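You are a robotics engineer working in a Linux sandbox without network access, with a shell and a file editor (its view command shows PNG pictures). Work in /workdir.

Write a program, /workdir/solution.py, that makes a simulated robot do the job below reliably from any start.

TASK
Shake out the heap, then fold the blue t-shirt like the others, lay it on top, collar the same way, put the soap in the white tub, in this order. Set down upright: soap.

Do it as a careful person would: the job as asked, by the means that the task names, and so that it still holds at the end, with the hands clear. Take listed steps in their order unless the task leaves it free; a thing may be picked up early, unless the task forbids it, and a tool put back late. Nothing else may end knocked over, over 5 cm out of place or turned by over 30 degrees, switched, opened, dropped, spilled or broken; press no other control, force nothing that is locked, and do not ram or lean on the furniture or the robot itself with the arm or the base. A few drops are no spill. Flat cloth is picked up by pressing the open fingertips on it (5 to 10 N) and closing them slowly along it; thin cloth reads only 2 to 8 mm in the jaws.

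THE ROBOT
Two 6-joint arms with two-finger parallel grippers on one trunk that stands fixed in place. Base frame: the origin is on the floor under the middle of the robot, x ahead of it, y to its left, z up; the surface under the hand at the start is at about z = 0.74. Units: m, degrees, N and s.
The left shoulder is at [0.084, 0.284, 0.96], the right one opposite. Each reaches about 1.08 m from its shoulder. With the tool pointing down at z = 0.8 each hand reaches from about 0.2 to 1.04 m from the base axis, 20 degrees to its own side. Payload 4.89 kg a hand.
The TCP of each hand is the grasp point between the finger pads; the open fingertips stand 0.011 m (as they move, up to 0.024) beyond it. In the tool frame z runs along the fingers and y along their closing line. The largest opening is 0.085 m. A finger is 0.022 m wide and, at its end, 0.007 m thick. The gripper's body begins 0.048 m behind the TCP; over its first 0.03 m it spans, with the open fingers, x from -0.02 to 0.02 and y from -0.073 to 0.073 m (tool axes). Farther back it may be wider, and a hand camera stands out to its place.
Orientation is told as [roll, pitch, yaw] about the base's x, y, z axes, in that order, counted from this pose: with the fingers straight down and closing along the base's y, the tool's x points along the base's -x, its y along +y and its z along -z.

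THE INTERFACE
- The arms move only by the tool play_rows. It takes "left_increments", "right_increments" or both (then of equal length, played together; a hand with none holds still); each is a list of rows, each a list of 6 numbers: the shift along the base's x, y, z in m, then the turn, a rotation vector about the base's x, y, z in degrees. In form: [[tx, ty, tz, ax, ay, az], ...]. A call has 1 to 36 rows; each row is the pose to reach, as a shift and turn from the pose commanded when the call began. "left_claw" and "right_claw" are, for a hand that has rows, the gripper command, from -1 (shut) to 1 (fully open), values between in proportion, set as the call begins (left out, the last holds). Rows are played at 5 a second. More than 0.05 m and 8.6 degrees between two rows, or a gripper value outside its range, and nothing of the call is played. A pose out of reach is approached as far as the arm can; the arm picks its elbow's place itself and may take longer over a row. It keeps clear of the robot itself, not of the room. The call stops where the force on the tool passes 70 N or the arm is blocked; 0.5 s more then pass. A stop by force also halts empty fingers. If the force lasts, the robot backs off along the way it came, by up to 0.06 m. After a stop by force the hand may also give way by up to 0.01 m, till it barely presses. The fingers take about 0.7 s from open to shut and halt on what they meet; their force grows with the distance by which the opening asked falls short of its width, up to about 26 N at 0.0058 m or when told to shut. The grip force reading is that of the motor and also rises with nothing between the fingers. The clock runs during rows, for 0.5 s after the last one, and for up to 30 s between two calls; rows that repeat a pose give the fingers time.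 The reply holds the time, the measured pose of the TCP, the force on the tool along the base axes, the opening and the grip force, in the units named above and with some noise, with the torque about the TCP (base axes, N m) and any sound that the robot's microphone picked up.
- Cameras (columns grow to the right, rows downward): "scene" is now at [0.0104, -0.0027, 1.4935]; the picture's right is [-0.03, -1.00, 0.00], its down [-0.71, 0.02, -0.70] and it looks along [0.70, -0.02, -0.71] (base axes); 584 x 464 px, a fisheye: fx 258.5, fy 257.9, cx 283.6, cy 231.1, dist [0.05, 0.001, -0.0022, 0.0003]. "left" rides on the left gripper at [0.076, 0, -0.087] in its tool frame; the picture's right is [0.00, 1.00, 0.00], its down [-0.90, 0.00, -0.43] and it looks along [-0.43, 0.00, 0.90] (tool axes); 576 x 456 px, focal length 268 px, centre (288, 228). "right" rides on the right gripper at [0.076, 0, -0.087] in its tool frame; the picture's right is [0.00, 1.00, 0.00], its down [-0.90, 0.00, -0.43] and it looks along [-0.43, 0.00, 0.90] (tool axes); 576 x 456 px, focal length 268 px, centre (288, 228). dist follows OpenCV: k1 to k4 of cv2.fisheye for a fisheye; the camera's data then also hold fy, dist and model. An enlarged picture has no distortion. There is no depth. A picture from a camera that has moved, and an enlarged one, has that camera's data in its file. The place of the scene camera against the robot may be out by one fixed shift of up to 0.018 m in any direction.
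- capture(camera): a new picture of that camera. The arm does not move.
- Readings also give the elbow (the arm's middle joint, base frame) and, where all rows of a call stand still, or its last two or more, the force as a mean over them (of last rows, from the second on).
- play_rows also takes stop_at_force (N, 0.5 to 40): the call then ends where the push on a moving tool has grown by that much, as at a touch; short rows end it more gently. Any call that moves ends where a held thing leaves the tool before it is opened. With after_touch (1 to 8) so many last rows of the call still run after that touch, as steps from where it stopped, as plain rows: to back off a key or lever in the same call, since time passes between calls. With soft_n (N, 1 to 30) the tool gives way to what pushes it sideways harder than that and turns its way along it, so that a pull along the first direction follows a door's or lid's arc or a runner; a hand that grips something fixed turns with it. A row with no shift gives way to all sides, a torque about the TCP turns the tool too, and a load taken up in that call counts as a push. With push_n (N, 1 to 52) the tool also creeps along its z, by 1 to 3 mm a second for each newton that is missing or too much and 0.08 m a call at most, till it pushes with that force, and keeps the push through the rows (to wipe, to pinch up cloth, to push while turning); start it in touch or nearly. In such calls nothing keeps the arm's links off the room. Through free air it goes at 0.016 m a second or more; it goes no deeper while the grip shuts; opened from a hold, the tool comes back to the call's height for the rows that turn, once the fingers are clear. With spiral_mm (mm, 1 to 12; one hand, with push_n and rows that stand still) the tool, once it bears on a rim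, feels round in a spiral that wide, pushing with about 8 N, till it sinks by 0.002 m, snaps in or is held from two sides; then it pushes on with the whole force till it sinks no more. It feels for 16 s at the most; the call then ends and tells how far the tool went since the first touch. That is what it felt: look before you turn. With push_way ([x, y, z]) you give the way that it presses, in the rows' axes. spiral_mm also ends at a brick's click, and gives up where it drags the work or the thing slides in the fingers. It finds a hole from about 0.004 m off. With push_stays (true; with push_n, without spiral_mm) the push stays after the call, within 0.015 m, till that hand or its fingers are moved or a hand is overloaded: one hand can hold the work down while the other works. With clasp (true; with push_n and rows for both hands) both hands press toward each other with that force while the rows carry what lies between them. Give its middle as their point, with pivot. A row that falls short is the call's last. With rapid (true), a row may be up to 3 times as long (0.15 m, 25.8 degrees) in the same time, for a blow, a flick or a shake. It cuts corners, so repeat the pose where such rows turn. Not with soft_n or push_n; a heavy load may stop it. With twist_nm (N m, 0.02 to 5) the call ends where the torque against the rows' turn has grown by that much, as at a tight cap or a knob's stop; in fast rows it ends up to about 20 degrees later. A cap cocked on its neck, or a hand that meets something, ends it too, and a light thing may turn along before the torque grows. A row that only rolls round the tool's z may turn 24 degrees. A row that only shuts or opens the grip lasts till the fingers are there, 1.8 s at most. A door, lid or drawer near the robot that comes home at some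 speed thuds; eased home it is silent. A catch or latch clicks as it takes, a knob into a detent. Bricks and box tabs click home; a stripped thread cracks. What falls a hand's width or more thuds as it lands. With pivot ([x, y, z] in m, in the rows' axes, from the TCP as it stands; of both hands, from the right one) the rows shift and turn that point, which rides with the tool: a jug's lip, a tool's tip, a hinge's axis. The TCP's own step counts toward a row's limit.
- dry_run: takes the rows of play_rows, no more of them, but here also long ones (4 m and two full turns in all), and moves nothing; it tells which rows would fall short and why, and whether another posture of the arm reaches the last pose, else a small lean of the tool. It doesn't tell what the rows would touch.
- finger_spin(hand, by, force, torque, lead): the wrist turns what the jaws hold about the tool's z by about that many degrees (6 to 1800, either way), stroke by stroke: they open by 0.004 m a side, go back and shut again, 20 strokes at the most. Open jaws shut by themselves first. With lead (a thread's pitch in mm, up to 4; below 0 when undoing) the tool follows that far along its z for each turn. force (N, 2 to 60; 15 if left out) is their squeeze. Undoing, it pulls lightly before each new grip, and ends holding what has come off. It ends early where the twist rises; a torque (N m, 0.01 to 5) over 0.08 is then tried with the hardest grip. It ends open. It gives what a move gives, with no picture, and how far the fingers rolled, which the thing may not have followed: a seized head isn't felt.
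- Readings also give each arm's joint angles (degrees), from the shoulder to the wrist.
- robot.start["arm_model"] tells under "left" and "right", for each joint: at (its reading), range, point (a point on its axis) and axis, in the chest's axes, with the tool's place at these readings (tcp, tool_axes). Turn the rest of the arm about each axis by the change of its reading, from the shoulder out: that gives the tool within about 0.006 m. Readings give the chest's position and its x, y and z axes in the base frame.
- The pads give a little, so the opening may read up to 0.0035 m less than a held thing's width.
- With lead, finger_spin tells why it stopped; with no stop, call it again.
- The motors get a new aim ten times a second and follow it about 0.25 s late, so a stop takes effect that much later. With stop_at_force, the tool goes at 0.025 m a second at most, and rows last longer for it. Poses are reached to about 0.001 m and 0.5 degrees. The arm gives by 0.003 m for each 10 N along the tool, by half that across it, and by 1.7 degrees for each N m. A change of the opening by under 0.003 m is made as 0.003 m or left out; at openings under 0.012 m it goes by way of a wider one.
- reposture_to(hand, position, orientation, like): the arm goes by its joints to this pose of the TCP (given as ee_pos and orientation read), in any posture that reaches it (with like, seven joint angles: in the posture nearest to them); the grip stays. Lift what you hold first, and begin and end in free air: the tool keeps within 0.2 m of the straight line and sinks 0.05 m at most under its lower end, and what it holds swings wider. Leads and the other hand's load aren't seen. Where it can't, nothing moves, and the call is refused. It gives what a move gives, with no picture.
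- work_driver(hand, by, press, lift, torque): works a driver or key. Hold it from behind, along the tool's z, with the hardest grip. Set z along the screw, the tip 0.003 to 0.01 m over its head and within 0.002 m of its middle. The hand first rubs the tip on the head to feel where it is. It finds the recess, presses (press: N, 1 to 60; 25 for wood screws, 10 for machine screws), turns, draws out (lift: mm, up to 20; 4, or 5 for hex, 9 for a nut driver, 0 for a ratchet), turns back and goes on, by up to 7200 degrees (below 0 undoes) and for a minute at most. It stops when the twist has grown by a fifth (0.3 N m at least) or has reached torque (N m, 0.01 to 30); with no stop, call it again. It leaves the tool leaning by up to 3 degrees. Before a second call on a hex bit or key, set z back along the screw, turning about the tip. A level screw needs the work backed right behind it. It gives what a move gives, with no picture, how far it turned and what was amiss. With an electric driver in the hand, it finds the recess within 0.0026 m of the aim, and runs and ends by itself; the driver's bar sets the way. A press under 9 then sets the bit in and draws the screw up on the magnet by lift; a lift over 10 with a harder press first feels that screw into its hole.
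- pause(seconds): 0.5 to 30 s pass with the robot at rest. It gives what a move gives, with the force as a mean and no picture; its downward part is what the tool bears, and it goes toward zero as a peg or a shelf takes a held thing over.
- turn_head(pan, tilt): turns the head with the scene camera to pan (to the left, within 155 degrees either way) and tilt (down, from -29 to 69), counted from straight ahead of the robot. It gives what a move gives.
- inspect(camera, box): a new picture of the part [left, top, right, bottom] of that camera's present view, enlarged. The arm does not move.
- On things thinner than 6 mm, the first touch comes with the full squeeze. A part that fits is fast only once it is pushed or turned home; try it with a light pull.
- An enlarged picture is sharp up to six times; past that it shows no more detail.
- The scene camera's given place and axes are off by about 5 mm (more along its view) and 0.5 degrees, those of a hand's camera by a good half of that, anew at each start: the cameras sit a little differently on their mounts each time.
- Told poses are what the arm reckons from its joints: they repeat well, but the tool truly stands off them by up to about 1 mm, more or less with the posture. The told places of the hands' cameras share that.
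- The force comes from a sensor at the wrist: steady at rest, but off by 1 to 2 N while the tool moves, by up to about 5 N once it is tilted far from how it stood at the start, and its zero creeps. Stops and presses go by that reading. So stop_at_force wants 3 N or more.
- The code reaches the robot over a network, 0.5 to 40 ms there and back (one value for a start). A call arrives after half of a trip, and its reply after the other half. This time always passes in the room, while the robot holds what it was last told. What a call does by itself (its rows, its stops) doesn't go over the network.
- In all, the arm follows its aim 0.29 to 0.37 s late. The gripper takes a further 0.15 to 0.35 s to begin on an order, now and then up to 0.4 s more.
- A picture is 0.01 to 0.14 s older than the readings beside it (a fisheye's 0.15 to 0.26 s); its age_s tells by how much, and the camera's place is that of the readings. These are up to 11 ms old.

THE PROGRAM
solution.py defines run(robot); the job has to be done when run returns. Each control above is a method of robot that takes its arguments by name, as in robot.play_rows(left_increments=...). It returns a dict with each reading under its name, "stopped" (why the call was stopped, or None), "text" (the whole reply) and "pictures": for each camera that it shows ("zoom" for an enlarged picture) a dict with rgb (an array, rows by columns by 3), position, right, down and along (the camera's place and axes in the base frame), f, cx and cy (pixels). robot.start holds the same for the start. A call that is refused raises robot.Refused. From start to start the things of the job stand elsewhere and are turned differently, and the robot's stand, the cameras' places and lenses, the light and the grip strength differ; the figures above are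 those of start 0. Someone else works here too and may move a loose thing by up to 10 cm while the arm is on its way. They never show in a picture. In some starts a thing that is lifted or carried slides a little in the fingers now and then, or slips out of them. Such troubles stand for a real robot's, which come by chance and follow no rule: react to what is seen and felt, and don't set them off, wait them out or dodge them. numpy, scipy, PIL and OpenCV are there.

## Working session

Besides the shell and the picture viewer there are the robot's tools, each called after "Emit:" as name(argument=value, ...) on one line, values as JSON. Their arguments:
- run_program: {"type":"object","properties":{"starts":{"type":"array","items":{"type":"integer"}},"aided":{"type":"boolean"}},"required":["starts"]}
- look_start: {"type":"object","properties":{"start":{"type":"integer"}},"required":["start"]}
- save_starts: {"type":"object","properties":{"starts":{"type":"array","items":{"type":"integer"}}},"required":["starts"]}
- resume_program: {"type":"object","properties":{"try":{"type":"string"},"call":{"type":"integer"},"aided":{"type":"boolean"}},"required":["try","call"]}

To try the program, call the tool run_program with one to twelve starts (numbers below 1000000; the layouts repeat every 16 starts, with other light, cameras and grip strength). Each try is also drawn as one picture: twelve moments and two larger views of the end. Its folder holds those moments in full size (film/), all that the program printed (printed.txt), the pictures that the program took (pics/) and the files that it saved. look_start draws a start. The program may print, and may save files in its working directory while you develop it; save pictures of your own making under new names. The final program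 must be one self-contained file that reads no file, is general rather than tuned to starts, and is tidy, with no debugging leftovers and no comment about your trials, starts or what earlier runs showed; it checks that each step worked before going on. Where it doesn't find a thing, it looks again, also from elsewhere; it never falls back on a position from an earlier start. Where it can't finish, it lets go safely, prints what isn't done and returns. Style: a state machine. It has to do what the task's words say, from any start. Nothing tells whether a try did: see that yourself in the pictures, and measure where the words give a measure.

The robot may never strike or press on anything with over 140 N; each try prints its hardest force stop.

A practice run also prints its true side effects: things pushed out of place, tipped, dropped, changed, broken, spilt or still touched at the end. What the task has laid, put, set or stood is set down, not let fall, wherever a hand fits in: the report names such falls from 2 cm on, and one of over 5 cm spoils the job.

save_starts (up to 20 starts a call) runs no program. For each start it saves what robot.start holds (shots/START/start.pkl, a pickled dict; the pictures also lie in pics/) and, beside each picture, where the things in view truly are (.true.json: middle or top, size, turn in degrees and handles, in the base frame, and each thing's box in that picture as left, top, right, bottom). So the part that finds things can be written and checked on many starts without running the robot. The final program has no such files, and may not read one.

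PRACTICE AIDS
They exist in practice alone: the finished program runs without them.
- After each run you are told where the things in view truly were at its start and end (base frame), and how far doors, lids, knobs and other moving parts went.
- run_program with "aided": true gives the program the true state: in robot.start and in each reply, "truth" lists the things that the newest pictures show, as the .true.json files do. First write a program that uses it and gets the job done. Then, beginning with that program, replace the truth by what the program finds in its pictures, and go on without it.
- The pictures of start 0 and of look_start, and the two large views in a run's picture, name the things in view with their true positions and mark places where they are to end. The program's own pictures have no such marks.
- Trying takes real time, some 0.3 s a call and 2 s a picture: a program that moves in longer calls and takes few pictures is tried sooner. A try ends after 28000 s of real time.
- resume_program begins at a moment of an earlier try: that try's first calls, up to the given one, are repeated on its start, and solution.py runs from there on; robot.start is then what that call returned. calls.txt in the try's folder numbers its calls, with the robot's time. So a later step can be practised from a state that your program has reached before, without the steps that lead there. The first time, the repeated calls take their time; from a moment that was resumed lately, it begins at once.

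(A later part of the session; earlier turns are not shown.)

```bash
cd /workdir/dev/parts; cat 40_shirt.py 50_work.py
```

```text
@dataclass
class Frame:
    """Places on a garment: how far up from an origin, and how far to the left of it."""
    origin: np.ndarray
    up: np.ndarray

    @property
    def left(self):
        return perp(self.up)

    def place(self, up, left):
        return self.origin + up * self.up + left * self.left

    def measure(self, xy):
        return (xy - self.origin) @ self.up, (xy - self.origin) @ self.left

    def span(self, outline, height):
        """Where the outline's right and left sides are at that height."""
        up, left = self.measure(outline)
        band = left[np.abs(up - height) < 0.008]
        return (band.min(), band.max()) if len(band) else (0.0, 0.0)

    def reach(self, outline, offset):
        """Where the outline's lower and upper ends are at that offset from the middle."""
        return Frame(self.origin, -self.left).span(outline, -offset)


@dataclass
class Hem:
    """The shirt's lower edge in an outline."""
    corners: np.ndarray     # as they follow each other anticlockwise round the shirt
    frame: Frame            # from the hem's middle toward the neck
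    is_open: bool           # the body lies at its full width behind it


@dataclass
class Collar:
    """The neck opening in an outline."""
    tips: np.ndarray        # indices into the outline, anticlockwise
    frame: Frame            # from between the tips toward the hem


@dataclass
class Packet:
    """A folded shirt."""
    box: Box                # through the straight part of each edge; its yaw points to the collar
    outline: np.ndarray
    sticks_out: float       # the most that the outline goes beyond the box
    sun: np.ndarray         # middle of the print on the chest, or None

    @property
    def frame(self):
        return Frame(self.box.centre, self.box.axes[0])

    def flaws(self, model, slack):
        """What keeps it from being folded like the model; the limits grow with the slack."""
        size = np.array(self.box.size[:2])
        up, left = (np.inf, np.inf) if self.sun is None else self.frame.measure(self.sun)
        measures = {"size": (np.abs(size - 0.003 - model.size[:2]).max(), 0.02),
                    "sticking out": (self.sticks_out, 0.014),
                    "squareness": (1 - area_of(self.outline) / size.prod(), 0.07),
                    "collar to the side": (abs(left), 0.017),
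                    "collar off the edge": (abs(size[0] / 2 - up - SUN_DEPTH), 0.018)}
        return [name for name, (value, limit) in measures.items() if value > limit * slack]


class Shirt:
    """The blue shirt's outline in a view, and what can be told from it."""
    STEP = 0.002

    def __init__(self, view, blue):
        self.view = view
        hull = view.inside(hull_of(blue))
        _, patch = cv2.connectedComponents(opened(view.yellow | view.white, 5))
        printed = (patch > 0) & (np.bincount(patch.ravel(), hull.ravel()) > 0.6 * np.bincount(patch.ravel()))[patch]
        cloth = view.inside(blue) | (hull & (view.blue | printed))
        cloth = cv2.morphologyEx(cloth.astype(np.uint8), cv2.MORPH_CLOSE, np.ones((3, 3), np.uint8))
        line = gaussian_filter1d(view.blobs(cloth, 0.004)[0], 1.2, axis=0, mode="wrap")
        run = np.r_[0, np.cumsum(length(np.roll(line, -1, 0) - line))]
        marks = np.arange(0, run[-1], self.STEP)
        self.outline = np.stack([np.interp(marks, run[:-1], c, period=run[-1]) for c in line.T], 1)
        self.mask = view.inside(self.outline)
        self.points = view.xy[self.mask]
        self.shows_print = (self.mask & printed).sum() * view.grain ** 2 > 0.0004
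        index = np.arange(len(self.outline))
        self.sharpness = wrap(angle_of(self.point(index + 14) - self.outline)
                              - angle_of(self.outline - self.point(index - 14)))
        self.corners = index[self.sharpness >= np.maximum(maximum_filter1d(self.sharpness, 21, mode="wrap"), 35)]

    def point(self, index):
        return self.outline[index % len(self.outline)]

    def inward(self, place, radius=0.04):
        """The way into the cloth from a place on its outline."""
        distance = length(self.points - place)
        return unit(self.points[distance < distance.min() + radius].mean(0) - place)

    def end(self, way):
        """The corner that sticks out farthest that way."""
        return self.outline[(self.outline @ way + 0.0003 * np.clip(self.sharpness, 0, 110)).argmax()]

    def partner(self, corner):
        """The corner, about a hem's length from this one, that is freest to be pinched; or None."""
        def merit(k):
            crowd = (length(self.points - self.outline[k]) < 0.05).sum() * self.view.grain ** 2 / (np.pi * 0.05 ** 2)
            return -crowd - abs(length(self.outline[k] - corner) - 0.32)

        near = [k for k in self.corners if 0.27 < length(self.outline[k] - corner) < 0.43]
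        return self.outline[max(near, key=merit)] if near else None

    def stitching(self, index):
        """How strongly a seam line runs beside that stretch of the outline."""
        inward = perp(unit(self.point(index + 7) - self.point(index - 7)))
        depths = np.array([np.linspace(d - slant, d + slant, len(index))
                           for d in np.arange(0.009, 0.028, 0.001) for slant in np.arange(-0.006, 0.007, 0.002)])
        return np.median(self.view.sample(self.view.seams, self.point(index) + depths[..., None] * inward), 1).max()

    def hem(self):
        """The hem, if both its corners show: a straight, stitched edge of the right length."""
        found = []
        for first, last in product(self.corners, repeat=2):
            a, b = self.outline[first], self.outline[last]
            index = first + np.arange(8, (last - first) % len(self.outline) - 8)
            frame = Frame((a + b) / 2, perp(unit(b - a)))
            if not 0.26 < length(b - a) < 0.36 or np.abs(frame.measure(self.point(index))[0]).max() > 0.022:
                continue
            sides = np.array([frame.span(self.outline, height) for height in (0.05, 0.1, 0.15, 0.2)])
            is_open = np.abs(np.abs(sides) - HEM_WIDTH / 2).max() < 0.04 and frame.reach(self.outline, 0)[1] > 0.3
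            found.append((self.stitching(index) + 0.015 * is_open, Hem(np.array([a, b]), frame, is_open)))
        merit, hem = max(found, key=lambda f: f[0], default=(0, None))
        return hem if merit > 0.022 else None

    def collars(self, shoulder):
        """Shallow notches between two tips, with that much of sloping shoulder on both sides; the best first."""
        found, beyond = [], round(shoulder / self.STEP)
        for first, last in product(self.corners, repeat=2):
            last += len(self.outline) * (last < first)
            a, b = self.point(first), self.point(last)
            if abs(length(b - a) - NECK_WIDTH) > 0.02 or (last - first) * self.STEP > 1.3 * NECK_WIDTH:
                continue
            frame = Frame((a + b) / 2, perp(unit(b - a)))
            depth, aside = frame.measure(self.point(np.arange(first - beyond, last + beyond + 1)))
            misfit = np.abs(depth - np.interp(np.abs(aside), *COLLAR_LINE)).mean()
            if depth[len(depth) // 2] > 0.002 and misfit < 0.007:
                found.append((misfit, Collar(np.array([first, last]), frame)))
        return [collar for _, collar in sorted(found, key=lambda f: f[0])]

    def middle(self):
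        """The place that is deepest inside the outline."""
        depth = cv2.distanceTransform(np.pad(self.mask, 1).astype(np.uint8), cv2.DIST_L2, 3)[1:-1, 1:-1]
        return self.view.xy[np.unravel_index(depth.argmax(), depth.shape)]

    def packet(self, yaw, height):
        """The shirt taken as a folded one that lies at that height with its collar about that way."""
        outline = self.view.lifted(self.outline, height)
        box = turned_to(square_up(outline, PILE), yaw)
        up, left = Frame(box.centre, box.axes[0]).measure(outline)
        edges, extremes = [], []
        for out, along, size in ((up, left, box.size[1]), (left, up, box.size[0])):
            for sign in (1, -1):
                side = sign * out[(sign * out > 0) & (np.abs(along) < 0.42 * size)]
                edges.append(np.percentile(side, 60) if len(side) else 0)
                extremes.append((sign * out).max())
        far, near, left, right = edges
        box = replace(box, size=(far + near, left + right, PILE.size[2]),
                      centre=box.centre + np.array([far - near, left - right]) / 2 @ box.axes)
        suns = self.view.blobs(self.view.yellow & self.mask, 0.001)
        sun = self.view.lifted(suns[0].mean(0), height + 0.018) if suns else None
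        return Packet(box, outline, np.subtract(extremes, edges).max(), sun)

# ---------------------------------------------------------------- working at the table

@dataclass
class Grip:
    """Where and how something is to be taken."""
    place: np.ndarray       # between the fingertips
    inward: np.ndarray      # the jaws close along this line
    yaw: float              # of the two yaws that do so, the one nearer to this is taken
    scoop: float = 0.0      # lean of the fingers toward inward
    slew: float = 90.0      # how far the closing line may be turned to gain reach or room
    floor: float = 0.0      # height of the fingertips


class Bench:
    """What stands on the table, and the hand movements that all the steps share."""

    def __init__(self, robot):
        self.body = Body(robot)
        self.edge = self.pile = self.soap = self.tub = None
        self.lane = 0.0

    def obstacles(self):
        wall = Box((0.2, 4.0, 1.0), centre=np.array([self.edge + TABLE_DEPTH + 0.1, 0.0]))
        tray = replace(TRAY, centre=self.pile.centre, yaw=self.pile.yaw)
        dish = replace(DISH, centre=self.soap.centre, yaw=self.soap.yaw)
        return [wall, tray, self.pile, self.tub, dish, self.soap]

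    def room(self, points, obstacles=None):
        return min(box.distance(points).min() for box in obstacles or self.obstacles())

    def free_span(self, near, far):
        """The right and left ends of the bare table between the tub and the pile, over that stretch of x."""
        xs, ys = np.arange(self.edge + near, self.edge + far, 0.02), np.arange(-0.4, 0.6, 0.005)
        places = np.array([(x, y, 0.0) for y in ys for x in xs])
        _, tray, _, tub, dish, _ = self.obstacles()
        right, left = (np.any(blocked.reshape(len(ys), -1), axis=1) for blocked in
                       (tub.distance(places) < 0.01, (tray.distance(places) < 0) | (dish.distance(places) < 0.015)))
        return ys[right].max(initial=-0.4), ys[left & (ys > ys[right].max(initial=-0.4))].min(initial=0.6)

    def choose_lane(self):
        """The y of the strip of table on which the shirt is worked: with room for the sleeves and for the body."""
        lanes = np.arange(-0.1, 0.3, 0.005)
        spare = np.min([np.minimum(lanes - right, left - lanes) - half for (right, left), half in
                        ((self.free_span(0.08, 0.26), 0.26), (self.free_span(0.26, 0.52), 0.2))], 0)
        self.lane = float(lanes[(np.minimum(spare, 0) - 0.1 * np.abs(lanes - 0.03)).argmax()])

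    def spot(self, depth, aside=0.0):
        return np.array([self.edge + depth, self.lane + aside])

    def overlook(self, hand, place, height):
        """The pose from which a hand's camera sees down on a place."""
        return pose(place - [0, SIDE[hand] * 0.02], height, OUTWARD_YAW[hand])

    def parked(self, hand):
        return self.overlook(hand, self.pile.centre if hand == "left" else self.tub.centre, 0.42)

    def away(self, hand):
        return pose((0.48, SIDE[hand] * 0.7), 0.4, OUTWARD_YAW[hand])

    def travel(self, goals, opening=WIDE, then=None):
        """Takes the hands up, over to their goals and on to the poses of then; one by one if they would meet."""
        body = self.body
        starts = {h: body.pose(h) for h in goals}
        lifts = {h: raised(p, max(p[2], CLEAR)) for h, p in starts.items()}
        overs = {h: raised(p, max(p[2], CLEAR)) for h, p in goals.items()}
        orders = [[overs]] + [[{**lifts, first: overs[first]}, overs] for first in goals if len(goals) > 1]

        def tightest(order):
            stops = [lifts, *order]
            return min(body.gap({h: body.arms[h].fit(a[h] + t * (b[h] - a[h])) for h in goals})
                       for a, b in zip(stops, stops[1:]) for t in np.linspace(0.1, 0.9, 9))

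        order = orders[0] if tightest(orders[0]) > ARM_GAP else max(orders, key=tightest)
        stops, speeds = [lifts, *order, goals], [0.4, *[0.6] * len(order), 0.4]
        if then:
            stops, speeds = [*stops, {**goals, **then}], [*speeds, 0.2]
        body.move({h: [stop[h] for stop in stops] for h in goals}, speeds, opening, rest=0 if then else 1)

    def pinch_poses(self, hand, grip, opening, obstacles=None):
        """Poses for a pinch that are in reach and clear of other things, each with its awkwardness."""
        arm, obstacles, found = self.body.arms[hand], obstacles or self.obstacles(), []
        slews = [s for s in range(-75, 91, 15) if abs(s) <= grip.slew]
        options = sorted((0.6 * abs(slew) + abs(tilt) + 2 * abs(tip), slew, tilt, tip)
                         for slew, tilt, tip in product(slews, range(-45, 46, 9), (-7, 0, 7)))
        for cost, slew, tilt, tip in options:
            closing = heading(angle_of(grip.inward) + slew)
            yaw = grip.yaw + wrap(angle_of(closing) - 90 - grip.yaw, 180)
            p = pose(grip.place, 0, yaw, tilt * heading(yaw) + (grip.scoop + tip) * closing)
            if abs(yaw - MIDDLE_YAW[hand]) > 155 or arm.slack(raised(p, grip.floor + 0.03)) < 0.015:
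                continue
            points = hand_points(p, opening)
            tips, body = points[:10], points[10:]
            p[2] = grip.floor - tips[:, 2].min()
            points[:, 2] += p[2]
            on_table = body[body[:, 0] > self.edge - 0.02]
            if self.room(body, obstacles) > 0.018 and self.room(tips, obstacles) > 0.002 \
                    and on_table[:, 2].min(initial=1) > 0.015:
                found.append((cost, p))
        return found[:80]

    def plan_pinch(self, *choices, opening, onward=lambda hand, p: []):
        """Of several choices of grips, the least awkward poses that keep the arms apart, also on their onward way."""
        plans = []
        for grips in choices:
            found = [self.pinch_poses(h, grip, opening) for h, grip in grips.items()]
            plans += [(sum(cost for cost, _ in pick), {h: p for h, (_, p) in zip(grips, pick)})
                      for pick in product(*found)]

        @cache
        def sweep(hand, p):
            arm, p = self.body.arms[hand], np.array(p)
            return [arm.balls(arm.fit(q)) for q in (raised(backed(p, 0.08), CLEAR), p, *onward(hand, p))]

        for _, poses in sorted(plans, key=lambda plan: plan[0])[:2500]:
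            if len(poses) == 1 or all(room_between(*balls) > ARM_GAP
                                      for balls in zip(*(sweep(h, tuple(p)) for h, p in poses.items()))):
                return poses
        return None

    def pinch(self, poses, opening, force=7, thickness=0.008):
        """Presses the open fingertips on the cloth and shuts them along it; an empty hand tries again farther in."""
        body = self.body
        if poses is None:
            raise Trouble("the cloth cannot be reached where it should be pinched")
        self.travel({h: backed(poses[h], 0.08) if h in poses else self.parked(h) for h in HANDS}, opening,
                    then={h: backed(p, thickness) for h, p in poses.items()})
        empty = poses
        for attempt in range(3):
            if attempt:
                body.move({h: [backed(poses[h], 0.025)] for h in empty}, 0.1, opening, rest=3)
                poses = {h: shifted(p, 0.008 * self.shirt.inward(p[:2])) for h, p in poses.items()}
                body.move({h: [backed(poses[h], thickness)] for h in empty}, 0.1)
            for rows in (3 + round(thickness / 0.003), 5, 5):
                body.stay(empty, rows, push_n=force)
                if all(body.pose(h)[2] < poses[h][2] + 0.002 or body.push(h) > force - 1 for h in empty):
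                    break
            body.stay(empty, 1, 0.0, push_n=force)
            empty = [h for h in poses if body.opening(h) < EMPTY]
            if not empty:
                return {h: body.pose(h) for h in poses}
        raise Trouble("the fingers do not get hold of the cloth")

    def check_hold(self, hands):
        if any(self.body.opening(h) < EMPTY for h in hands):
            raise Trouble("a hand does not hold the cloth")

    def carry(self, stops, speed=0.25, **options):
        """Moves the holding hands through stops, each a pose for every one of them, and checks the hold."""
        self.body.move({h: [stop[h] for stop in stops] for h in stops[0]}, speed, **options)
        self.check_hold(stops[0])

    def comb(self, ways, opening=0.025, far=0.03):
        """Lets go and strokes on, so that the cloth that stood between the fingers lies down."""
        self.body.stay(ways, 1, opening)
        poses = {h: self.body.pose(h) for h in ways}
        self.body.move({h: [shifted(p, far * ways[h], 0.004), shifted(p, (far + 0.02) * ways[h], 0.06)]
                        for h, p in poses.items()}, [0.1, 0.25])

    def stroke(self, paths, speed):
        """Runs the shut fingertips along their paths over the cloth, and lifts them off."""
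        starts = {h: path[0] for h, path in paths.items()}
        self.travel({h: raised(p, 0.06) for h, p in starts.items()}, 0.0, then=starts)
        self.body.move({h: [*path[1:], raised(path[-1], 0.05)] for h, path in paths.items()},
                       [speed] * (max(map(len, paths.values())) - 1) + [0.25])

    def shake(self, stop):
        low = {h: raised(p, p[2] - 0.1) for h, p in stop.items()}
        self.carry([low, low, stop, stop] * 2, 0.6, rest=1)

    def look(self):
        """Sees the shirt in the lane from above, and where the things beside it stand by now."""
        body = self.body
        self.travel({"left": pose(self.spot(0.2, 0.07), 0.46, OUTWARD_YAW["left"]), "right": self.parked("right")})
        self.tub = View(body.capture("right"), self.tub.centre, (0.32, 0.32), grain=0.003).find_tub() or self.tub
        picture = body.capture("left")
        self.soap = View(picture, self.soap.centre, (0.2, 0.2), grain=0.002).find_soap(self.edge, 0.002) or self.soap
        view = View(body.enlarge("left", picture, self.spot(0.28), (0.3, 0.27)), self.spot(0.28), (0.34, 0.33))
        self.choose_lane()
        return view.find_shirt()

    def look_at_pile(self, height):
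        above = self.overlook("left", self.pile.centre + [0.03, 0.0], 0.46)
        self.travel({"left": above, "right": self.parked("right")})
        close = self.body.enlarge("left", self.body.capture("left"), self.pile.centre, (0.22, 0.22))
        return View(close, self.pile.centre, (0.25, 0.25), height, 0.001)

    def look_around(self):
        """Views of the whole table: from the head with the arms out of the way, then from above each half."""
        self.travel({h: self.away(h) for h in HANDS})
        for pan, tilt in ((0, 45), (25, 40), (-25, 40), (0, 30)):
            self.body.call("turn_head", pan=pan, tilt=tilt)
            yield View(self.body.capture("scene"), *TABLE_PLAN, grain=0.003)
        self.travel({h: self.overlook(h, np.array([0.62, SIDE[h] * 0.35]), 0.5) for h in HANDS})
        for hand in HANDS:
            yield View(self.body.capture(hand), *TABLE_PLAN, grain=0.003)
```

```bash
cd /workdir/dev/parts; cat 60_job.py 90_run.py; cat ../tail.py ../x7.py ../build.py
```

```text
# ---------------------------------------------------------------- the job

class Job(Bench):
    """The state machine. A check looks and names the next state; an action is always followed by its check."""
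    MOST_ACTIONS = 80
    MOST_TROUBLES = 25

    def __init__(self, robot):
        super().__init__(robot)
        self.steps = ["shake out the heap", "fold the shirt", "lay it on the pile", "put the soap in the tub"]
        self.steps_done = 0
        self.history = []
        self.shirt = self.frame = self.packet = self.plan = self.move = None
        self.checks = {self.draw: self.examine, self.spread: self.examine, self.retrieve: self.examine,
                       self.smooth: self.examine, self.fold_side: self.check_strip, self.fold_half: self.check_packet,
                       self.stack: self.check_stack, self.align: self.check_stack, self.move_soap: self.check_soap}

    def run(self):
        """Goes from state to state until the job is done or has been tried for long enough."""
        state, troubles = self.survey, 0
        while state and len(self.history) < self.MOST_ACTIONS and troubles < self.MOST_TROUBLES:
            try:
                following = state()
            except Trouble as trouble:
                print(f"{state.__name__}: {trouble}")
                troubles += 1
                following = state
                self.let_go()
            if state in self.checks:
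                self.history.append(self.move if state == self.spread else state.__name__)
            state = self.checks.get(state, following)
        with suppress(Trouble):
            self.travel({h: self.away(h) for h in HANDS})
        if self.steps[self.steps_done:]:
            print("Not done: " + ", ".join(self.steps[self.steps_done:]))

    def in_a_row(self, *actions):
        """How many of the latest actions were among these."""
        return len(list(takewhile(actions.__contains__, reversed(self.history))))

    def let_go(self):
        """Sets down what the hands still hold, and brings them apart if they are close."""
        body = self.body
        poses = {h: body.pose(h) for h in HANDS if EMPTY < body.opening(h) < 0.016}
        if any(p[2] > CLEAR for p in poses.values()):
            shift = self.spot(0.36) - np.mean([p[:2] for p in poses.values()], 0)
            with suppress(Trouble):
                body.move({h: [raised(shifted(p, shift), height) for height in (0.2, 0.04)] for h, p in poses.items()})
        with suppress(Trouble):
            if poses:
                body.stay(poses, 1, 0.04)
        for hand in sorted(HANDS, key=lambda h: body.pose(h)[0]):
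            if body.gap({}) < ARM_GAP:
                p = body.pose(hand)
                with suppress(Trouble):
                    body.move({hand: [raised(shifted(p, (0, SIDE[hand] * 0.1)), max(p[2], CLEAR))]})

    # ------------------------------------------------------------ finding things

    def survey(self):
        """Finds the pile and the tub with the head, then measures everything from above."""
        body = self.body
        for view in self.look_around():
            self.pile, self.tub = view.find_pile() or self.pile, view.find_tub() or self.tub
            if self.pile and self.tub:
                break
        else:
            raise Trouble("the pile or the white tub is not in view")
        pile = None
        for shift in ((0.08, 0.0), (0.0, 0.06), (0.14, -0.1)):
            self.travel({"left": self.overlook("left", self.pile.centre + shift, 0.46), "right": self.parked("right")})
            picture = body.capture("left")
            view = View(picture, self.pile.centre + [0.05, -0.12], (0.45, 0.35), grain=0.002)
            self.edge = view.find_table_edge(self.pile.centre[0] - 0.1) or self.edge
            self.soap = view.find_soap(self.pile.centre[0] - 0.15) or self.soap
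            close = body.enlarge("left", picture, self.pile.centre, (0.17, 0.17))
            pile = pile or View(close, self.pile.centre, (0.2, 0.2), grain=0.001).find_pile()
            if pile and self.edge and self.soap:
                self.pile = pile
                self.choose_lane()
                return self.examine
        raise Trouble("the soap, the pile or the table's edge is not in view")

    # ------------------------------------------------------------ shaking out

    def examine(self):
        """Picks the move that gets the shirt nearer to lying flat, face down, with its hem far."""
        self.steps_done = 0
        shirt = self.shirt = self.look()
        if shirt is None:
            return self.retrieve
        collar, hem = next(iter(shirt.collars(shoulder=0.08)), None), shirt.hem()
        self.frame = self.laid_out(collar)
        if self.frame:
            rolled = SHIRT_LENGTH - np.array([self.frame.reach(shirt.outline, out)[1] for out in (-0.1, 0.1)])
            if hem and rolled.max() < 0.018 + 0.004 * self.in_a_row("smooth") and np.ptp(rolled) < 0.02:
                self.steps_done = 1
                return self.check_strip
            if rolled.max() < 0.06 and self.in_a_row("smooth") < 2:
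                return self.smooth
        for self.move, choices in self.spreads(collar, hem):
            self.plan = self.plan_pinch(*choices, opening=0.034)
            if self.plan:
                return self.spread
        return self.retrieve if self.in_a_row("draw") % 5 == 4 else self.draw

    def laid_out(self, collar):
        """The frame from the neck toward the hem if the shirt lies open and face down with its hem far, else None."""
        shirt = self.shirt
        if not (collar and self.in_a_row("smooth", "hem")) or shirt.shows_print:
            return None
        neck = collar.frame.origin
        frame = Frame(neck, unit([0.36, np.mean(Frame(neck, AHEAD).span(shirt.outline, 0.36))]))
        sides = np.abs([frame.span(shirt.outline, up) for up in (0.08, 0.3, 0.38)])
        whole = area_of(shirt.outline) > 0.8 * SHIRT_AREA and sides.min() > 0.14 and sides.sum(1).min() > 0.3
        straight = abs(angle_of(frame.up)) < 15 and abs(frame.left @ collar.frame.up) < 0.2
        return frame if whole and straight and neck[0] > self.edge - 0.012 else None

    def spreads(self, collar, hem):
        """The pairs of places to spread the shirt by, the most promising first."""
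        shirt = self.shirt
        if not self.history or self.in_a_row("hem", "shoulders", "side", "open", "smooth") >= 12:
            return
        trailing = hem and hem.frame.up[0] > -0.5
        flat = trailing and hem.is_open
        if flat and (not collar or length(collar.frame.origin - hem.frame.origin) > SHIRT_LENGTH - 0.035):
            inside = 0.003 * hem.frame.up + 0.01 * np.outer((-1, 1), hem.frame.left)
            yield "hem", self.edge_grips(hem.corners + inside, at_neck=False)
        for beyond in (0.08, 0.13) if collar else ():
            index = collar.tips + np.array([-1, 1]) * round(beyond / shirt.STEP)
            yield "shoulders", self.edge_grips(shirt.point(index) + 0.008 * collar.frame.up, at_neck=True)
        if collar or flat:
            down = collar.frame.up if collar else -hem.frame.up
            pairs = [(shirt.end(unit(down + 0.8 * out)), shirt.end(unit(out - 0.4 * down)))
                     for out in (perp(down), -perp(down)) if out[0] < 0.7]
            yield "side", [grips for a, b in pairs if length(a - b) > 0.2 for grips in self.corner_grips(a, b)]
        if self.in_a_row("open") >= 3:
            return
        if trailing:
            yield "open", self.corner_grips(*hem.corners)
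        if self.in_a_row("draw", "retrieve"):
            a, b = shirt.end(AHEAD), shirt.partner(shirt.end(AHEAD))
        else:
            a, b = (shirt.end(unit([-1, y])) for y in (0.8, -0.8))
        if b is not None and length(a - b) > 0.17:
            yield "open", self.corner_grips(a, b)

    def edge_grips(self, places, at_neck):
        """The left hand takes the wearer's right side, unless that crosses the arms. The places run anticlockwise."""
        left, right = places[::-1] if at_neck == self.shirt.shows_print else places
        turn = turn_to_level(left, right)
        grips = {h: Grip(place, unit(right - left), -turn) for h, place in zip(HANDS, (left, right))}
        return [grips] if abs(turn) < 125 else []

    def corner_grip(self, corner, yaw):
        inward = self.shirt.inward(corner)
        place = corner + 0.018 * inward
        place[0] = max(place[0], self.edge + 0.015)
        return Grip(place, perp(inward), yaw)

    def corner_grips(self, *corners):
        """The ways in which the two hands can take two corners without crossing."""
        ways = [(pair, turn_to_level(*pair)) for pair in (corners, corners[::-1])]
        return [{h: self.corner_grip(corner, OUTWARD_YAW[h] / 2 - 0.6 * turn) for h, corner in zip(HANDS, pair)}
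                for pair, turn in ways if abs(turn) < 125]

    def draw(self):
        """Takes the shirt up by its nearest corner, so that the farthest one comes to trail."""
        corner = self.shirt.end(-AHEAD)
        plan = self.plan_pinch(*({h: self.corner_grip(corner, OUTWARD_YAW[h] / 3)} for h in HANDS), opening=0.045)
        self.draw_in(self.pinch(plan, 0.045, thickness=0.014))

    def retrieve(self):
        """Takes the shirt up by its middle, wherever it lies."""
        shirt = self.shirt = next(filter(None, (view.find_shirt() for view in self.look_around())), None)
        if shirt is None:
            raise Trouble("the blue shirt is not in view")
        place = shirt.middle()
        under = [box for box in self.obstacles()[1:4] if box.distance(np.array([[*place, 0]]))[0] < 0.03]
        floor = max([box.top + 0.005 for box in under], default=0)
        place = shirt.view.lifted(place, floor + 0.02)
        plan = self.plan_pinch(*({h: Grip(place, AHEAD, OUTWARD_YAW[h], floor=floor)} for h in HANDS), opening=0.06)
        self.draw_in(self.pinch(plan, 0.06, thickness=0.03))

    def draw_in(self, holds):
        """Shakes the shirt from one hand and draws it onto the table over the edge."""
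        (hand, held), = holds.items()
        high = {hand: pose(self.spot(0.16), 0.58, held[3])}
        self.carry([{hand: raised(held, 0.16 + 2.2 * max(0, abs(held[1] - self.lane) - 0.15))}, high], 0.4)
        self.shake(high)
        far = self.spot(min(0.56, 1.04 - self.edge), SIDE[hand] * 0.03)
        end = self.spot(min(0.56, 0.97 - self.edge), SIDE[hand] * 0.08)
        way = [(self.spot(-0.05), 0.56), (self.spot(-0.05), 0.2), (self.spot(0.06), 0.06), (far, 0.04), (end, 0.025)]
        self.carry([{hand: pose(place, height, held[3])} for place, height in way], [0.3, 0.4, 0.25, 0.25, 0.25])
        self.body.stay([hand], 1, 0.045)

    def spread(self):
        """Shakes the shirt out between two corners and draws it flat onto the table over the edge."""
        held = self.pinch(self.plan, 0.034, thickness=0.01)
        line, middle = held["left"][:2] - held["right"][:2], (held["left"][:2] + held["right"][:2]) / 2
        turn, width = turn_to_level(held["left"][:2], held["right"][:2]), min(length(line), 0.46)
        yaws = {h: np.clip(held[h][3] + turn, MIDDLE_YAW[h] - 150, MIDDLE_YAW[h] + 150) for h in HANDS}

        def lifting(t):
            centre, way = middle + t * (self.spot(0.1) - middle), heading(angle_of(line) + t * turn)
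            return {h: pose(centre + SIDE[h] * way * width / 2, 0.06 + 0.52 * t ** 1.5, p[3] + t * (yaws[h] - p[3]),
                            p[4:] * (1 - t * t)) for h, p in held.items()}

        def stop(depth, height, wider=0.0, free=(-1, 1)):
            ys = self.lane + np.array([1, -1]) * (width + wider) / 2
            ys = np.clip(ys + np.clip((np.clip(ys, *free) - ys).sum(), -0.04, 0.04), *free)
            return {h: pose((self.edge + depth, y), height, yaws[h]) for h, y in zip(HANDS, ys)}

        self.carry([lifting(t) for t in np.linspace(0, 1, 5)], 0.4)
        self.carry([stop(0.1, 0.58, min(0.1, 0.48 - width))], stop_at_force=3)
        width = self.body.pose("left")[1] - self.body.pose("right")[1] - 0.012
        self.shake(stop(0.1, 0.6))
        free = np.add(self.free_span(0.35, 0.55), (0.05, -0.05))
        front = max(-0.09, 0.28 - self.edge)
        end = 0.455 if self.move == "hem" and self.shirt.shows_print else 0.48
        way = [stop(front, 0.58), stop(front, 0.25), stop(0.1, 0.11), stop(0.3, 0.09),
               stop(end - 0.04, 0.05, free=free), stop(end, 0.014, free=free)]
        self.carry(way, [0.3, 0.4, 0.25, 0.25, 0.25, 0.25])
        self.comb({h: unit([1, 0.5 * SIDE[h]]) for h in HANDS}, 0.03, 0.015)

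    def smooth(self):
        """Flicks the hem over where it has turned back."""
        frame = self.frame
        ends = {h: min(frame.reach(self.shirt.outline, SIDE[h] * 0.1)[1], SHIRT_LENGTH - 0.025) for h in HANDS}
        self.stroke({h: [pose(frame.place(up, SIDE[h] * 0.1), height, OUTWARD_YAW[h], 20 * frame.up)
                         for up, height in ((2 * end - SHIRT_LENGTH - 0.03, 0.006), (end - 0.02, 0.006),
                                            (end - 0.005, 0.016), (SHIRT_LENGTH + 0.005, 0.016))]
                     for h, end in ends.items()}, 0.06)

def run(robot):
    Job(robot).run()
# ---- development only
import sys, os, re, time, pickle, traceback
from PIL import Image
DEV = dict(n=0, k=0, truth={}, pic=None, t0=time.time())
def truth(name='blue t-shirt'): return DEV['truth'].get(name)
def startno(): return int(re.search(r'start(\d+)', os.getcwd()).group(1))
_call = Body.call
def call(s, name, **k):
    r = _call(s, name, **k); DEV['n'] += 1
    for t in r.get('truth') or []: DEV['truth'][t['name']] = t
    for p in (r.get('pictures') or {}).values(): DEV['pic'] = p
    extra = [l for l in r['text'].split('\n') if not l.startswith(('left_', 'right_', 'chest', 'head', 'time_s', 'left joints', 'right joints', 'stops so'))]
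    if name in ('play_rows', 'pause'):
        f = lambda h: '%s(%.3f %.3f %.3f|%.0f %.0f %.0f) F%.0f,%.0f,%.0f o%.1f' % (h[0], *s.pose(h), *s.now[h + '_wrist_force'], s.opening(h) * 1000)
        print('  #%d t%.0f' % (DEV['n'], s.now['time_s']), *[f(h) for h in HANDS if h + '_increments' in k], *extra)
    return r
Body.call = call
_rows = Body.rows
def rows(s, paths, speed):
    r = _rows(s, paths, speed); g = min(s.gap(dict(zip(paths, x))) for x in r[::2])
    if g < 0.03: print('  gap %.3f' % g)
    return r
Body.rows = rows
def keep(job, tag, view=None, pic=None):
    DEV['k'] += 1; name = 'v%02d_%s' % (DEV['k'], tag)
    Image.fromarray(view.rgb if view else pic['rgb']).save(name + '.png')
    t = truth(); print('PIC', name, 'call', DEV['n'], t and (t['own_corners'], t['neck'], t['lies_open'], t['top_z']))
    if view: pickle.dump(dict(cam=DEV['pic'], E=job.edge, yc=job.lane, truth=t, state={k: (vars(v) if isinstance(v, Box) else v) for k, v in vars(job).items() if k in ('edge', 'lane', 'pile', 'tub', 'soap', 'history')} | ({'frame': (job.frame.origin, job.frame.up)} if job.frame else {})), open(name + '.pkl', 'wb'))
def side_view(job, tag, centre, half=0.25):
    keep(job, tag, pic=job.body.enlarge('scene', job.body.capture('scene'), np.array(centre), (half, half)))
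_look = Bench.look
def look(s, *a, **k):
    sh = _look(s, *a, **k)
    if sh is None: print('  no shirt'); return sh
    keep(s, s.history[-1] if s.history else 'heap', sh.view)
    hem = sh.hem(); print('  lane %.3f' % s.lane, 'hem', hem and (hem.corners.round(2).tolist(), bool(hem.is_open)), 'collar', [c.frame.origin.round(2).tolist() for c in sh.collars(0.08)[:1]], 'print', sh.shows_print, 'tub', s.tub.centre.round(3), 'soap', s.soap.centre.round(3), 'open %.2f' % (area_of(sh.outline) / SHIRT_AREA))
    if s.frame is not None and DEV.get('state') == 'check_strip': print('SPAN', ' '.join('%.2f:(%.3f %.3f)' % (u, *s.frame.span(sh.outline, u)) for u in (0.05, 0.12, 0.2, 0.3, 0.4, 0.46)), 'len %.3f' % s.frame.reach(sh.outline, 0)[1])
    return sh
Bench.look = look
_lp = Bench.look_at_pile
def look_at_pile(s, height):
    v = _lp(s, height)
    if DEV['state'] == 'check_stack': keep(s, 'pile', v); side_view(s, 'pileside', s.pile.centre, 0.17)
    else: b = v.find_pile(); print('  pile', s.pile.centre.round(3), b and (b.centre.round(3), np.round(b.size, 3), round(b.yaw, 1)))
    return v
_sh = Job.see_hem
def see_hem(s, place):
    r = _sh(s, place); print('  see_hem', place.round(3), r is not None and (r - place).round(3)); return r
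Job.see_hem = see_hem
Bench.look_at_pile = look_at_pile
_flaws = Packet.flaws
def flaws(s, model, slack):
    size = np.array(s.box.size[:2]); sun = s.sun is not None and np.array(s.frame.measure(s.sun))
    print('PACKET size', size.round(3), 'model', np.round(model.size[:2], 3), 'out %.3f fill %.3f' % (s.sticks_out, area_of(s.outline) / size.prod()), 'sun', sun is not False and np.round([size[0] / 2 - sun[0], sun[1]], 3),
          'offset', ((s.box.centre - model.centre) @ model.axes.T).round(3), 'turn %.1f' % (s.box.yaw - model.yaw))
    return _flaws(s, model, slack)
Packet.flaws = flaws
def logged(f):
    def g(s): DEV['state'] = f.__name__; print('STATE', f.__name__, s.move if f.__name__ == 'spread' else '', 't%.0f real %.0f call %d' % (s.body.now['time_s'], time.time() - DEV['t0'], DEV['n'])); return f(s)
    g.__name__ = f.__name__; return g
for _n in ('survey examine draw retrieve spread smooth check_strip fold_side fold_half check_packet stack check_stack align check_soap move_soap right_soap').split():
    if hasattr(Job, _n): setattr(Job, _n, logged(getattr(Job, _n)))
_comb = Bench.comb
def comb(s, ways, *a, **k):
    if DEV.get('state') in DEV.get('watch', ()):
        side_view(s, 'held_' + DEV['state'], np.mean([s.body.pose(h)[:2] for h in ways], 0) - [0.05, 0], 0.22)
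    return _comb(s, ways, *a, **k)
Bench.comb = comb
def restore(robot, path):
    if 'left_ee_pos' not in robot.start: robot.start.update(robot.pause(seconds=0.5))
    if 'arm_model' not in robot.start: robot.start['arm_model'] = pickle.load(open('/workdir/shots/0/start.pkl', 'rb'))['arm_model']
    job = Job(robot)
    for k, v in pickle.load(open(path, 'rb'))['state'].items(): setattr(job, k, Box(**v) if isinstance(v, dict) else Frame(*v) if k == 'frame' else v)
    return job
def go(job, state):
    job.survey = lambda: state
    job.run()
def main(robot): Job(robot).run()
def run(robot):
    sys.stdout = open('log.txt', 'w', buffering=1)
    try: main(robot)
    except Exception: traceback.print_exc(file=sys.stdout)
    print('END real %.0f' % (time.time() - DEV['t0']))
def main(robot):
    job = Job(robot); job.MOST_ACTIONS = 36
    job.run()
import sys,glob
# build.py [final] : parts -> dev/sol.py ; solution.py = sol (+ dev tail unless final)
src=''.join(open(f).read() for f in sorted(glob.glob('/workdir/dev/parts/[1-9]*.py'))).rstrip()+'\n'
open('/workdir/dev/sol.py','w').write(src)
if 'final' in sys.argv: open('/workdir/solution.py','w').write(src)
else:
    tail=open('/workdir/dev/tail.py').read()
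    for a in sys.argv[1:]: tail+='\n'+open(f'/workdir/dev/{a}.py').read()
    open('/workdir/solution.py','w').write(src+'\n\n'+tail)
```

```bash
cd /workdir/dev/parts; cat 70_fold.py 80_soap.py
```

```text
    # ------------------------------------------------------------ folding

    @property
    def strip_width(self):
        """A little less than the pile's width, for the folds ease out when the shirt is moved."""
        return self.pile.size[1] - 0.01

    def follow_strip(self):
        """Sees the shirt anew and sets the frame on its middle line. Returns whether it is still in place."""
        shirt = self.shirt = self.look()
        necks = [collar.frame.origin for collar in shirt.collars(shoulder=0.01)] if shirt else []
        neck = next((neck for neck in necks if length(neck - self.frame.origin) < 0.04), None)
        if neck is None:
            return False
        frame, half = Frame(neck, self.frame.up), self.strip_width / 2
        edges = np.array(frame.span(shirt.outline, 0.4))
        aside = np.mean(edges - np.sign(edges) * np.where(np.abs(edges) > half + 0.035, HEM_WIDTH / 2, half))
        self.frame = Frame(neck, unit(frame.place(0.4, aside) - neck))
        return True

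    def check_strip(self):
        """Finds what still lies outside the strip that the shirt is to be folded to."""
        folds = self.in_a_row("fold_side", "fold_half")
        if folds and not self.follow_strip() or folds > 5:
            return self.draw if self.shirt else self.retrieve
        outline, half = self.shirt.outline, self.strip_width / 2
        up, left = self.frame.measure(outline)
        for hand, edge in zip(HANDS, np.abs(self.frame.span(outline, 0.3))[::-1]):
            out = SIDE[hand] * left
            corner = np.where(up > 0.36, out + 0.5 * up, -1).argmax()
            sleeve = np.where(up < 0.3, out - 0.5 * np.maximum(0, up - 0.16), -1).argmax()
            ends = ((hand, corner, half + 0.035), (OTHER[hand], sleeve, min(half + 0.035, edge + 0.02)))
            self.plan = hand, {h: outline[k] for h, k, limit in ends if out[k] > limit}
            if self.plan[1]:
                return self.fold_side
        sides = np.abs([self.frame.span(outline, height) for height in (0.06, 0.15, 0.25, 0.35, 0.43)])
        if sides.min() < half - 0.03 or abs(np.median(sides.sum(1)) - 2 * half) > 0.025 * self.slack() \
                or up.max() < SHIRT_LENGTH - 0.03:
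            print("The sides are not folded evenly.")
            return self.draw
        return self.fold_half

    def fold_side(self):
        """Folds one side in over the back: its own hand takes the hem corner, the other hand the sleeve."""
        (hand, ends), frame = self.plan, self.frame
        side, other = SIDE[hand], OTHER[hand]
        combs = {hand: -0.8 * side * frame.left, other: -0.4 * side * frame.left}

        def grip(h, depth):
            if h == hand:
                return Grip(ends[h] - 0.02 * frame.up - 0.008 * side * frame.left, frame.left, 0, slew=45)
            return Grip(ends[h] + depth * self.shirt.inward(ends[h], 0.08), frame.up, OUTWARD_YAW[h], slew=45)

        def way(h, p, hem_lean):
            in_bend, least, end, lean = (0.022, 0.03, 0.018, hem_lean) if h == hand else (0.052, 0.07, 0.024, 40)
            up, left = frame.measure(p[:2])
            goal = min(self.strip_width + in_bend - side * left, side * left - least)
            path = arc(p, frame.place(up, side * goal), least, end, lean)
            return [*path, shifted(path[-1], 0.05 * combs[h], 0.06)]

        for depth, hem_lean in product((0.016, 0.028, 0.045, 0.065), (35, 15)):
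            grips = {h: grip(h, depth) for h in ends}
            plan = self.plan_pinch(grips, opening=0.032, onward=partial(way, hem_lean=hem_lean))
            if plan:
                break
        held = self.pinch(plan, 0.032)
        self.body.move({h: way(h, p, hem_lean)[:-1] for h, p in held.items()}, 0.15)
        self.check_hold(held)
        self.comb({h: combs[h] for h in held})

    def see_hem(self, place):
        """The middle of the strip's far end as the head sees it near that place; or None."""
        body, half = self.body, (0.075, 0.17)
        view = View(body.enlarge("scene", body.capture("scene"), place, half), place, half, 0.012)
        for outline in view.blobs(view.blue, 0.004)[:1]:
            frame = Frame(place, self.frame.up)
            end = np.median([frame.reach(outline, out)[1] for out in (-0.05, -0.025, 0, 0.025, 0.05)])
            right, left = frame.span(outline, end - 0.025)
            if abs(left - right - self.strip_width) < 0.045:
                return frame.place(end, (right + left) / 2)
        return None

    def fold_half(self):
        """Draws the strip nearer by its shoulders and lays them over onto the hem, where that has come to lie."""
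        body, outline, frame = self.body, self.shirt.outline, self.frame
        end = np.median([frame.reach(outline, out)[1] for out in (-0.05, -0.025, 0, 0.025, 0.05)])
        hem = frame.place(end, np.mean(frame.span(outline, end - 0.04)))
        body.call("turn_head", pan=0, tilt=45)
        before = self.see_hem(hem)
        grips = {}
        for h, edge in zip(HANDS, frame.span(outline, 0.05)[::-1]):
            out = SIDE[h] * np.clip(abs(edge) - 0.022, 0.068, 0.082)
            shoulder = frame.place(frame.reach(outline, out)[0] + 0.02, out)
            grips[h] = Grip(shoulder, frame.up, OUTWARD_YAW[h], scoop=4, slew=15)
        held = self.pinch(self.plan_pinch(grips, opening=0.044), 0.044, thickness=0.012)
        room = min(p[0] - body.arms[h].nearest(p[1]) for h, p in held.items())
        drawn = -frame.up * min(frame.origin[0] - self.edge + 0.19, room)
        self.carry([{h: shifted(p, share * drawn, 0.018) for h, p in held.items()} for share in (0.02, 1)], 0.15)
        after = self.see_hem(hem + drawn)
        hem = hem + (drawn - 0.01 * frame.up if before is None or after is None else after - before)
        aside = np.mean(frame.span(outline, 0.06)) / 2
        goals = {h: hem - frame.measure(p[:2])[0] * frame.up + (frame.measure(p[:2])[1] - aside) * frame.left
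                 for h, p in held.items()}
        body.move({h: arc(body.pose(h), goal, 0.16, 0.022, 40) for h, goal in goals.items()}, 0.2)
        self.check_hold(HANDS)
        self.comb({h: frame.up for h in HANDS})

    def slack(self):
        """Each folding that had to be done again makes the checks a little less strict."""
        return float(np.clip(0.92 + 0.08 * self.history.count("fold_half"), 1, 1.3))

    def check_packet(self):
        """Measures the folded shirt against the pile; one that is not neat is shaken out again."""
        self.shirt = self.look()
        if self.shirt is None:
            return self.examine
        self.packet = self.shirt.packet(angle_of(self.frame.up), 0.012)
        if self.packet.box.size[0] > 0.4:
            return self.check_strip
        flaws = self.packet.flaws(self.pile, 1.15 * self.slack())
        if flaws or self.in_a_row("stack") > 2:
            print("The fold is not neat: " + ", ".join(flaws))
            return self.retrieve
        self.steps_done = 2
        self.pile = self.look_at_pile(PILE.foot).find_pile() or self.pile
        return self.stack

    # ------------------------------------------------------------ stacking

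    def stack(self):
        """Lifts the folded shirt by its two sides, near the collar, and draws it onto the pile."""
        box, frame, pile, right_arm = self.packet.box, self.packet.frame, self.pile, self.body.arms["right"]
        ahead, hang = box.size[0] / 2 - 0.04, box.size[0] - 0.04
        sides = dict(zip(HANDS, frame.span(self.packet.outline, ahead)[::-1]))
        grips = {h: Grip(frame.place(ahead, sides[h] - SIDE[h] * 0.02), -SIDE[h] * frame.left, 90 - 90 * SIDE[h],
                         scoop=10, slew=0) for h in HANDS}
        held = self.pinch(self.plan_pinch(grips, opening=0.06), 0.06, force=9, thickness=0.02)

        def stop(centre, yaw, back, height):
            """The hands as they hold the shirt lying at that place, drawn back and raised."""
            axes = Frame(centre, heading(yaw))
            return {h: pose(axes.place(ahead - back, sides[h] - SIDE[h] * 0.024), height, p[3] + yaw - box.yaw,
                            -SIDE[h] * 25 * axes.left) for h, p in held.items()}

        def over_pile(back, height, short=(0, 0)):
            return stop(pile.centre + short, pile.yaw, back, pile.top + height)

        def in_reach(poses):
            return right_arm.slack(right_arm.fit(poses["right"])) > 0.004

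        lift = [(0.02, 0.06), (0.09, hang - 0.04), (0.14, hang + 0.08)]
        lay = [(hang + 0.03, hang + 0.035), (hang + 0.02, hang - 0.02), (0.09, 0.09), (0.03, 0.04), (0.008, 0.027),
               (-0.002, 0.015)]
        short = np.zeros(2)
        while not in_reach(over_pile(*lay[-2], short)):
            short += 0.004 * unit(right_arm.base[:2] - pile.centre)
        stops = [over_pile(*step, short) for step in lay]
        self.carry([stop(box.centre, box.yaw, *step) for step in lift], 0.15)
        self.carry(stops[:-1], [0.2] + [0.15] * 4)
        if in_reach(stops[-1]):
            self.carry(stops[-1:], 0.15)
            self.comb({h: SIDE[h] * pile.axes[1] for h in HANDS}, 0.04)
        else:
            self.comb({"right": -pile.axes[1]}, 0.04)
            self.carry([{"left": over_pile(*step)["left"]} for step in ((-0.004, 0.04), (-0.002, 0.02))], 0.08)
            self.comb({"left": pile.axes[1]}, 0.04)

    def check_stack(self):
        """Measures how the shirt lies on the pile."""
        view = self.look_at_pile(self.pile.top + 0.006)
        shirt = self.shirt = view.find_shirt()
        if shirt is None or length(shirt.middle() - self.pile.centre) > 0.15:
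            return self.check_packet
        self.packet = shirt.packet(self.pile.yaw, view.height)
        flaws = self.packet.flaws(self.pile, self.slack())
        offsets = (self.packet.box.corners() - self.pile.corners()) @ self.pile.axes.T
        askew = np.abs(offsets).max() > 0.019 * self.slack()
        if not askew and (view.red & (length(view.xy - self.pile.centre) < 0.19)).sum() * view.grain ** 2 > 0.006:
            flaws.append("the pile has moved")
        if flaws or askew and self.in_a_row("align") >= 3:
            print("The shirt does not lie neatly on the pile: " + ", ".join(flaws))
            return self.retrieve
        if askew:
            return self.align
        self.steps_done = 3
        return self.check_soap

    def align(self):
        """Pulls the shirt into place on the pile by the corner that has to lead."""
        box = self.packet.box
        corners = box.corners()
        shifts = replace(self.pile, size=box.size).corners() - corners
        pulls = [(corners[k] + 0.035 * unit(corners[(k + turn) % 4] - corners[k]),
                  unit(corners[(k - turn) % 4] - corners[k]), shifts[k]) for k, turn in product(range(4), (1, -1))]
        place, inward, shift = min(pulls, key=lambda pull: pull[1] @ pull[2])
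        grip = Grip(place + 0.018 * inward, inward, -45, scoop=7, slew=0, floor=self.pile.top + 0.005)
        held = self.pinch(self.plan_pinch({"left": grip}, opening=0.055), 0.055, force=9, thickness=0.015)["left"]
        self.carry([{"left": shifted(held, share * (shift + 0.006 * inward), 0.015)} for share in (0, 1)], 0.06)
        self.comb({"left": -inward}, 0.04, 0.02)

    # ------------------------------------------------------------ the soap

    def see_soap(self, place):
        """The soap as a hand's camera sees it from above and aside of that place; or None."""
        hand = "left" if place[1] > self.lane - 0.02 else "right"
        for shift in ((-0.06, 0.0), (0.0, SIDE[hand] * 0.04)):
            self.travel({hand: self.overlook(hand, place + shift, 0.28), OTHER[hand]: self.away(OTHER[hand])})
            soap = View(self.body.capture(hand), place, (0.17, 0.17), grain=0.001).find_soap(self.edge)
            if soap:
                return soap
        return None

    def find_soap(self):
        soap = self.see_soap(self.soap.centre)
        if soap:
            return soap
        for outline in [o for view in self.look_around() for o in view.soap_outlines(self.edge)][:3]:
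            soap = self.see_soap(outline.mean(0))
            if soap:
                return soap
        raise Trouble("the soap is not in view")

    def find_tub(self):
        self.travel({"left": self.away("left"), "right": self.parked("right")})
        tub = View(self.body.capture("right"), self.tub.centre, (0.32, 0.32), grain=0.003).find_tub()
        tub = tub or next(filter(None, (view.find_tub() for view in self.look_around())), None)
        if tub is None:
            raise Trouble("the white tub is not in view")
        return tub

    def check_soap(self):
        self.tub = self.find_tub()
        self.soap = self.find_soap()
        self.choose_lane()
        if self.tub.distance(np.c_[self.soap.corners(), np.zeros(4) - 1]).max() < -0.015:
            self.steps_done = 4
            return None
        return self.move_soap

    def move_soap(self):
        """Carries the soap into the tub, or as far as the middle of the table for the other hand to take it on."""
        body, soap = self.body, self.soap
        grip = Grip(soap.centre, soap.axes[1], 0, slew=0, floor=0.026)
        options = [(cost + 5 * (h == "left"), h, p)
                   for h in HANDS for cost, p in self.pinch_poses(h, grip, 0.07, self.obstacles()[:-2])]
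        if not options:
            raise Trouble("the soap cannot be reached")
        _, hand, p = min(options, key=lambda option: option[0])
        self.travel({hand: backed(p, 0.1), OTHER[hand]: self.away(OTHER[hand])}, 0.07)
        seen = View(body.capture(hand), soap.centre, (0.1, 0.1), grain=0.001).find_soap(self.edge)
        if seen is None or length(seen.centre - soap.centre) > 0.012 or abs(wrap(seen.yaw - soap.yaw, 180)) > 12:
            raise Trouble("the soap is no longer where it was")
        p = shifted(p, seen.centre - soap.centre)
        body.move({hand: [backed(p, 0.055)]}, 0.2)
        if body.move({hand: [p]}, 0.08, stop_at_force=4):
            body.move({hand: [backed(p, 0.1)]}, 0.12)
            raise Trouble("a finger came down on something")
        body.stay([hand], 1, 0.0)
        try:
            if abs(body.opening(hand) - SOAP.size[1]) > 0.006:
                raise Trouble("the hand does not hold the soap")
            self.carry_soap(hand, body.pose(hand))
        finally:
            self.soap = replace(soap, centre=body.pose(hand)[:2])
            self.set_down(hand)

    def soap_goal(self, hand, held, *places):
        """The least turned pose with the soap upright at the first of these places that is in reach; or None."""
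        for place, turn in product(places, sorted(range(-180, 181, 15), key=abs)):
            p = pose(place, held[2], held[3] + turn, length(held[4:]) * heading(angle_of(held[4:]) + turn))
            if abs(p[3] - MIDDLE_YAW[hand]) < 150 and self.body.arms[hand].slack(p) > 0.015:
                return p
        return None

    def carry_soap(self, hand, held):
        """Takes the soap over the tub's rim and down inside; where that cannot be done, to the middle of the table."""
        low, over, tub = 0.018, TUB.top + 0.035, self.tub
        gate = self.soap_goal(hand, held, *(self.spot(depth) for depth in np.arange(held[0] - self.edge, 0, -0.03)))
        relay = self.soap_goal(hand, held, *(self.spot(depth) for depth in (0.25, 0.2, 0.15)))
        if gate is None or relay is None:
            raise Trouble("the soap cannot be carried upright")
        goal = self.soap_goal(hand, held, *(tub.centre + shift * unit(gate[:2] - tub.centre) for shift in (0, 0.03)))
        self.carry([{hand: shifted(p, 0, low)} for p in (held, gate)], [0.08, 0.15])
        if goal is not None:
            self.carry([{hand: shifted(p, 0, over)} for p in (gate, gate, goal)], 0.15)
            self.body.move({hand: [shifted(goal, 0, low)]}, 0.1, stop_at_force=4)
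            if self.body.pose(hand)[2] < goal[2] + TUB.top / 2:
                return
            self.carry([{hand: shifted(p, 0, over)} for p in (goal, goal, relay)], 0.15)
        self.carry([{hand: shifted(relay, 0, low)}], 0.15)

    def set_down(self, hand):
        """Lowers what the hand holds till it stands, lets go and rises."""
        body = self.body
        if body.opening(hand) > 0.016:
            body.move({hand: [raised(body.pose(hand), 0.004)]}, 0.02, stop_at_force=4)
        body.stay([hand], 1, min(body.opening(hand) + 0.025, WIDE))
        body.move({hand: [backed(body.pose(hand), 0.1)]}, 0.12)
```

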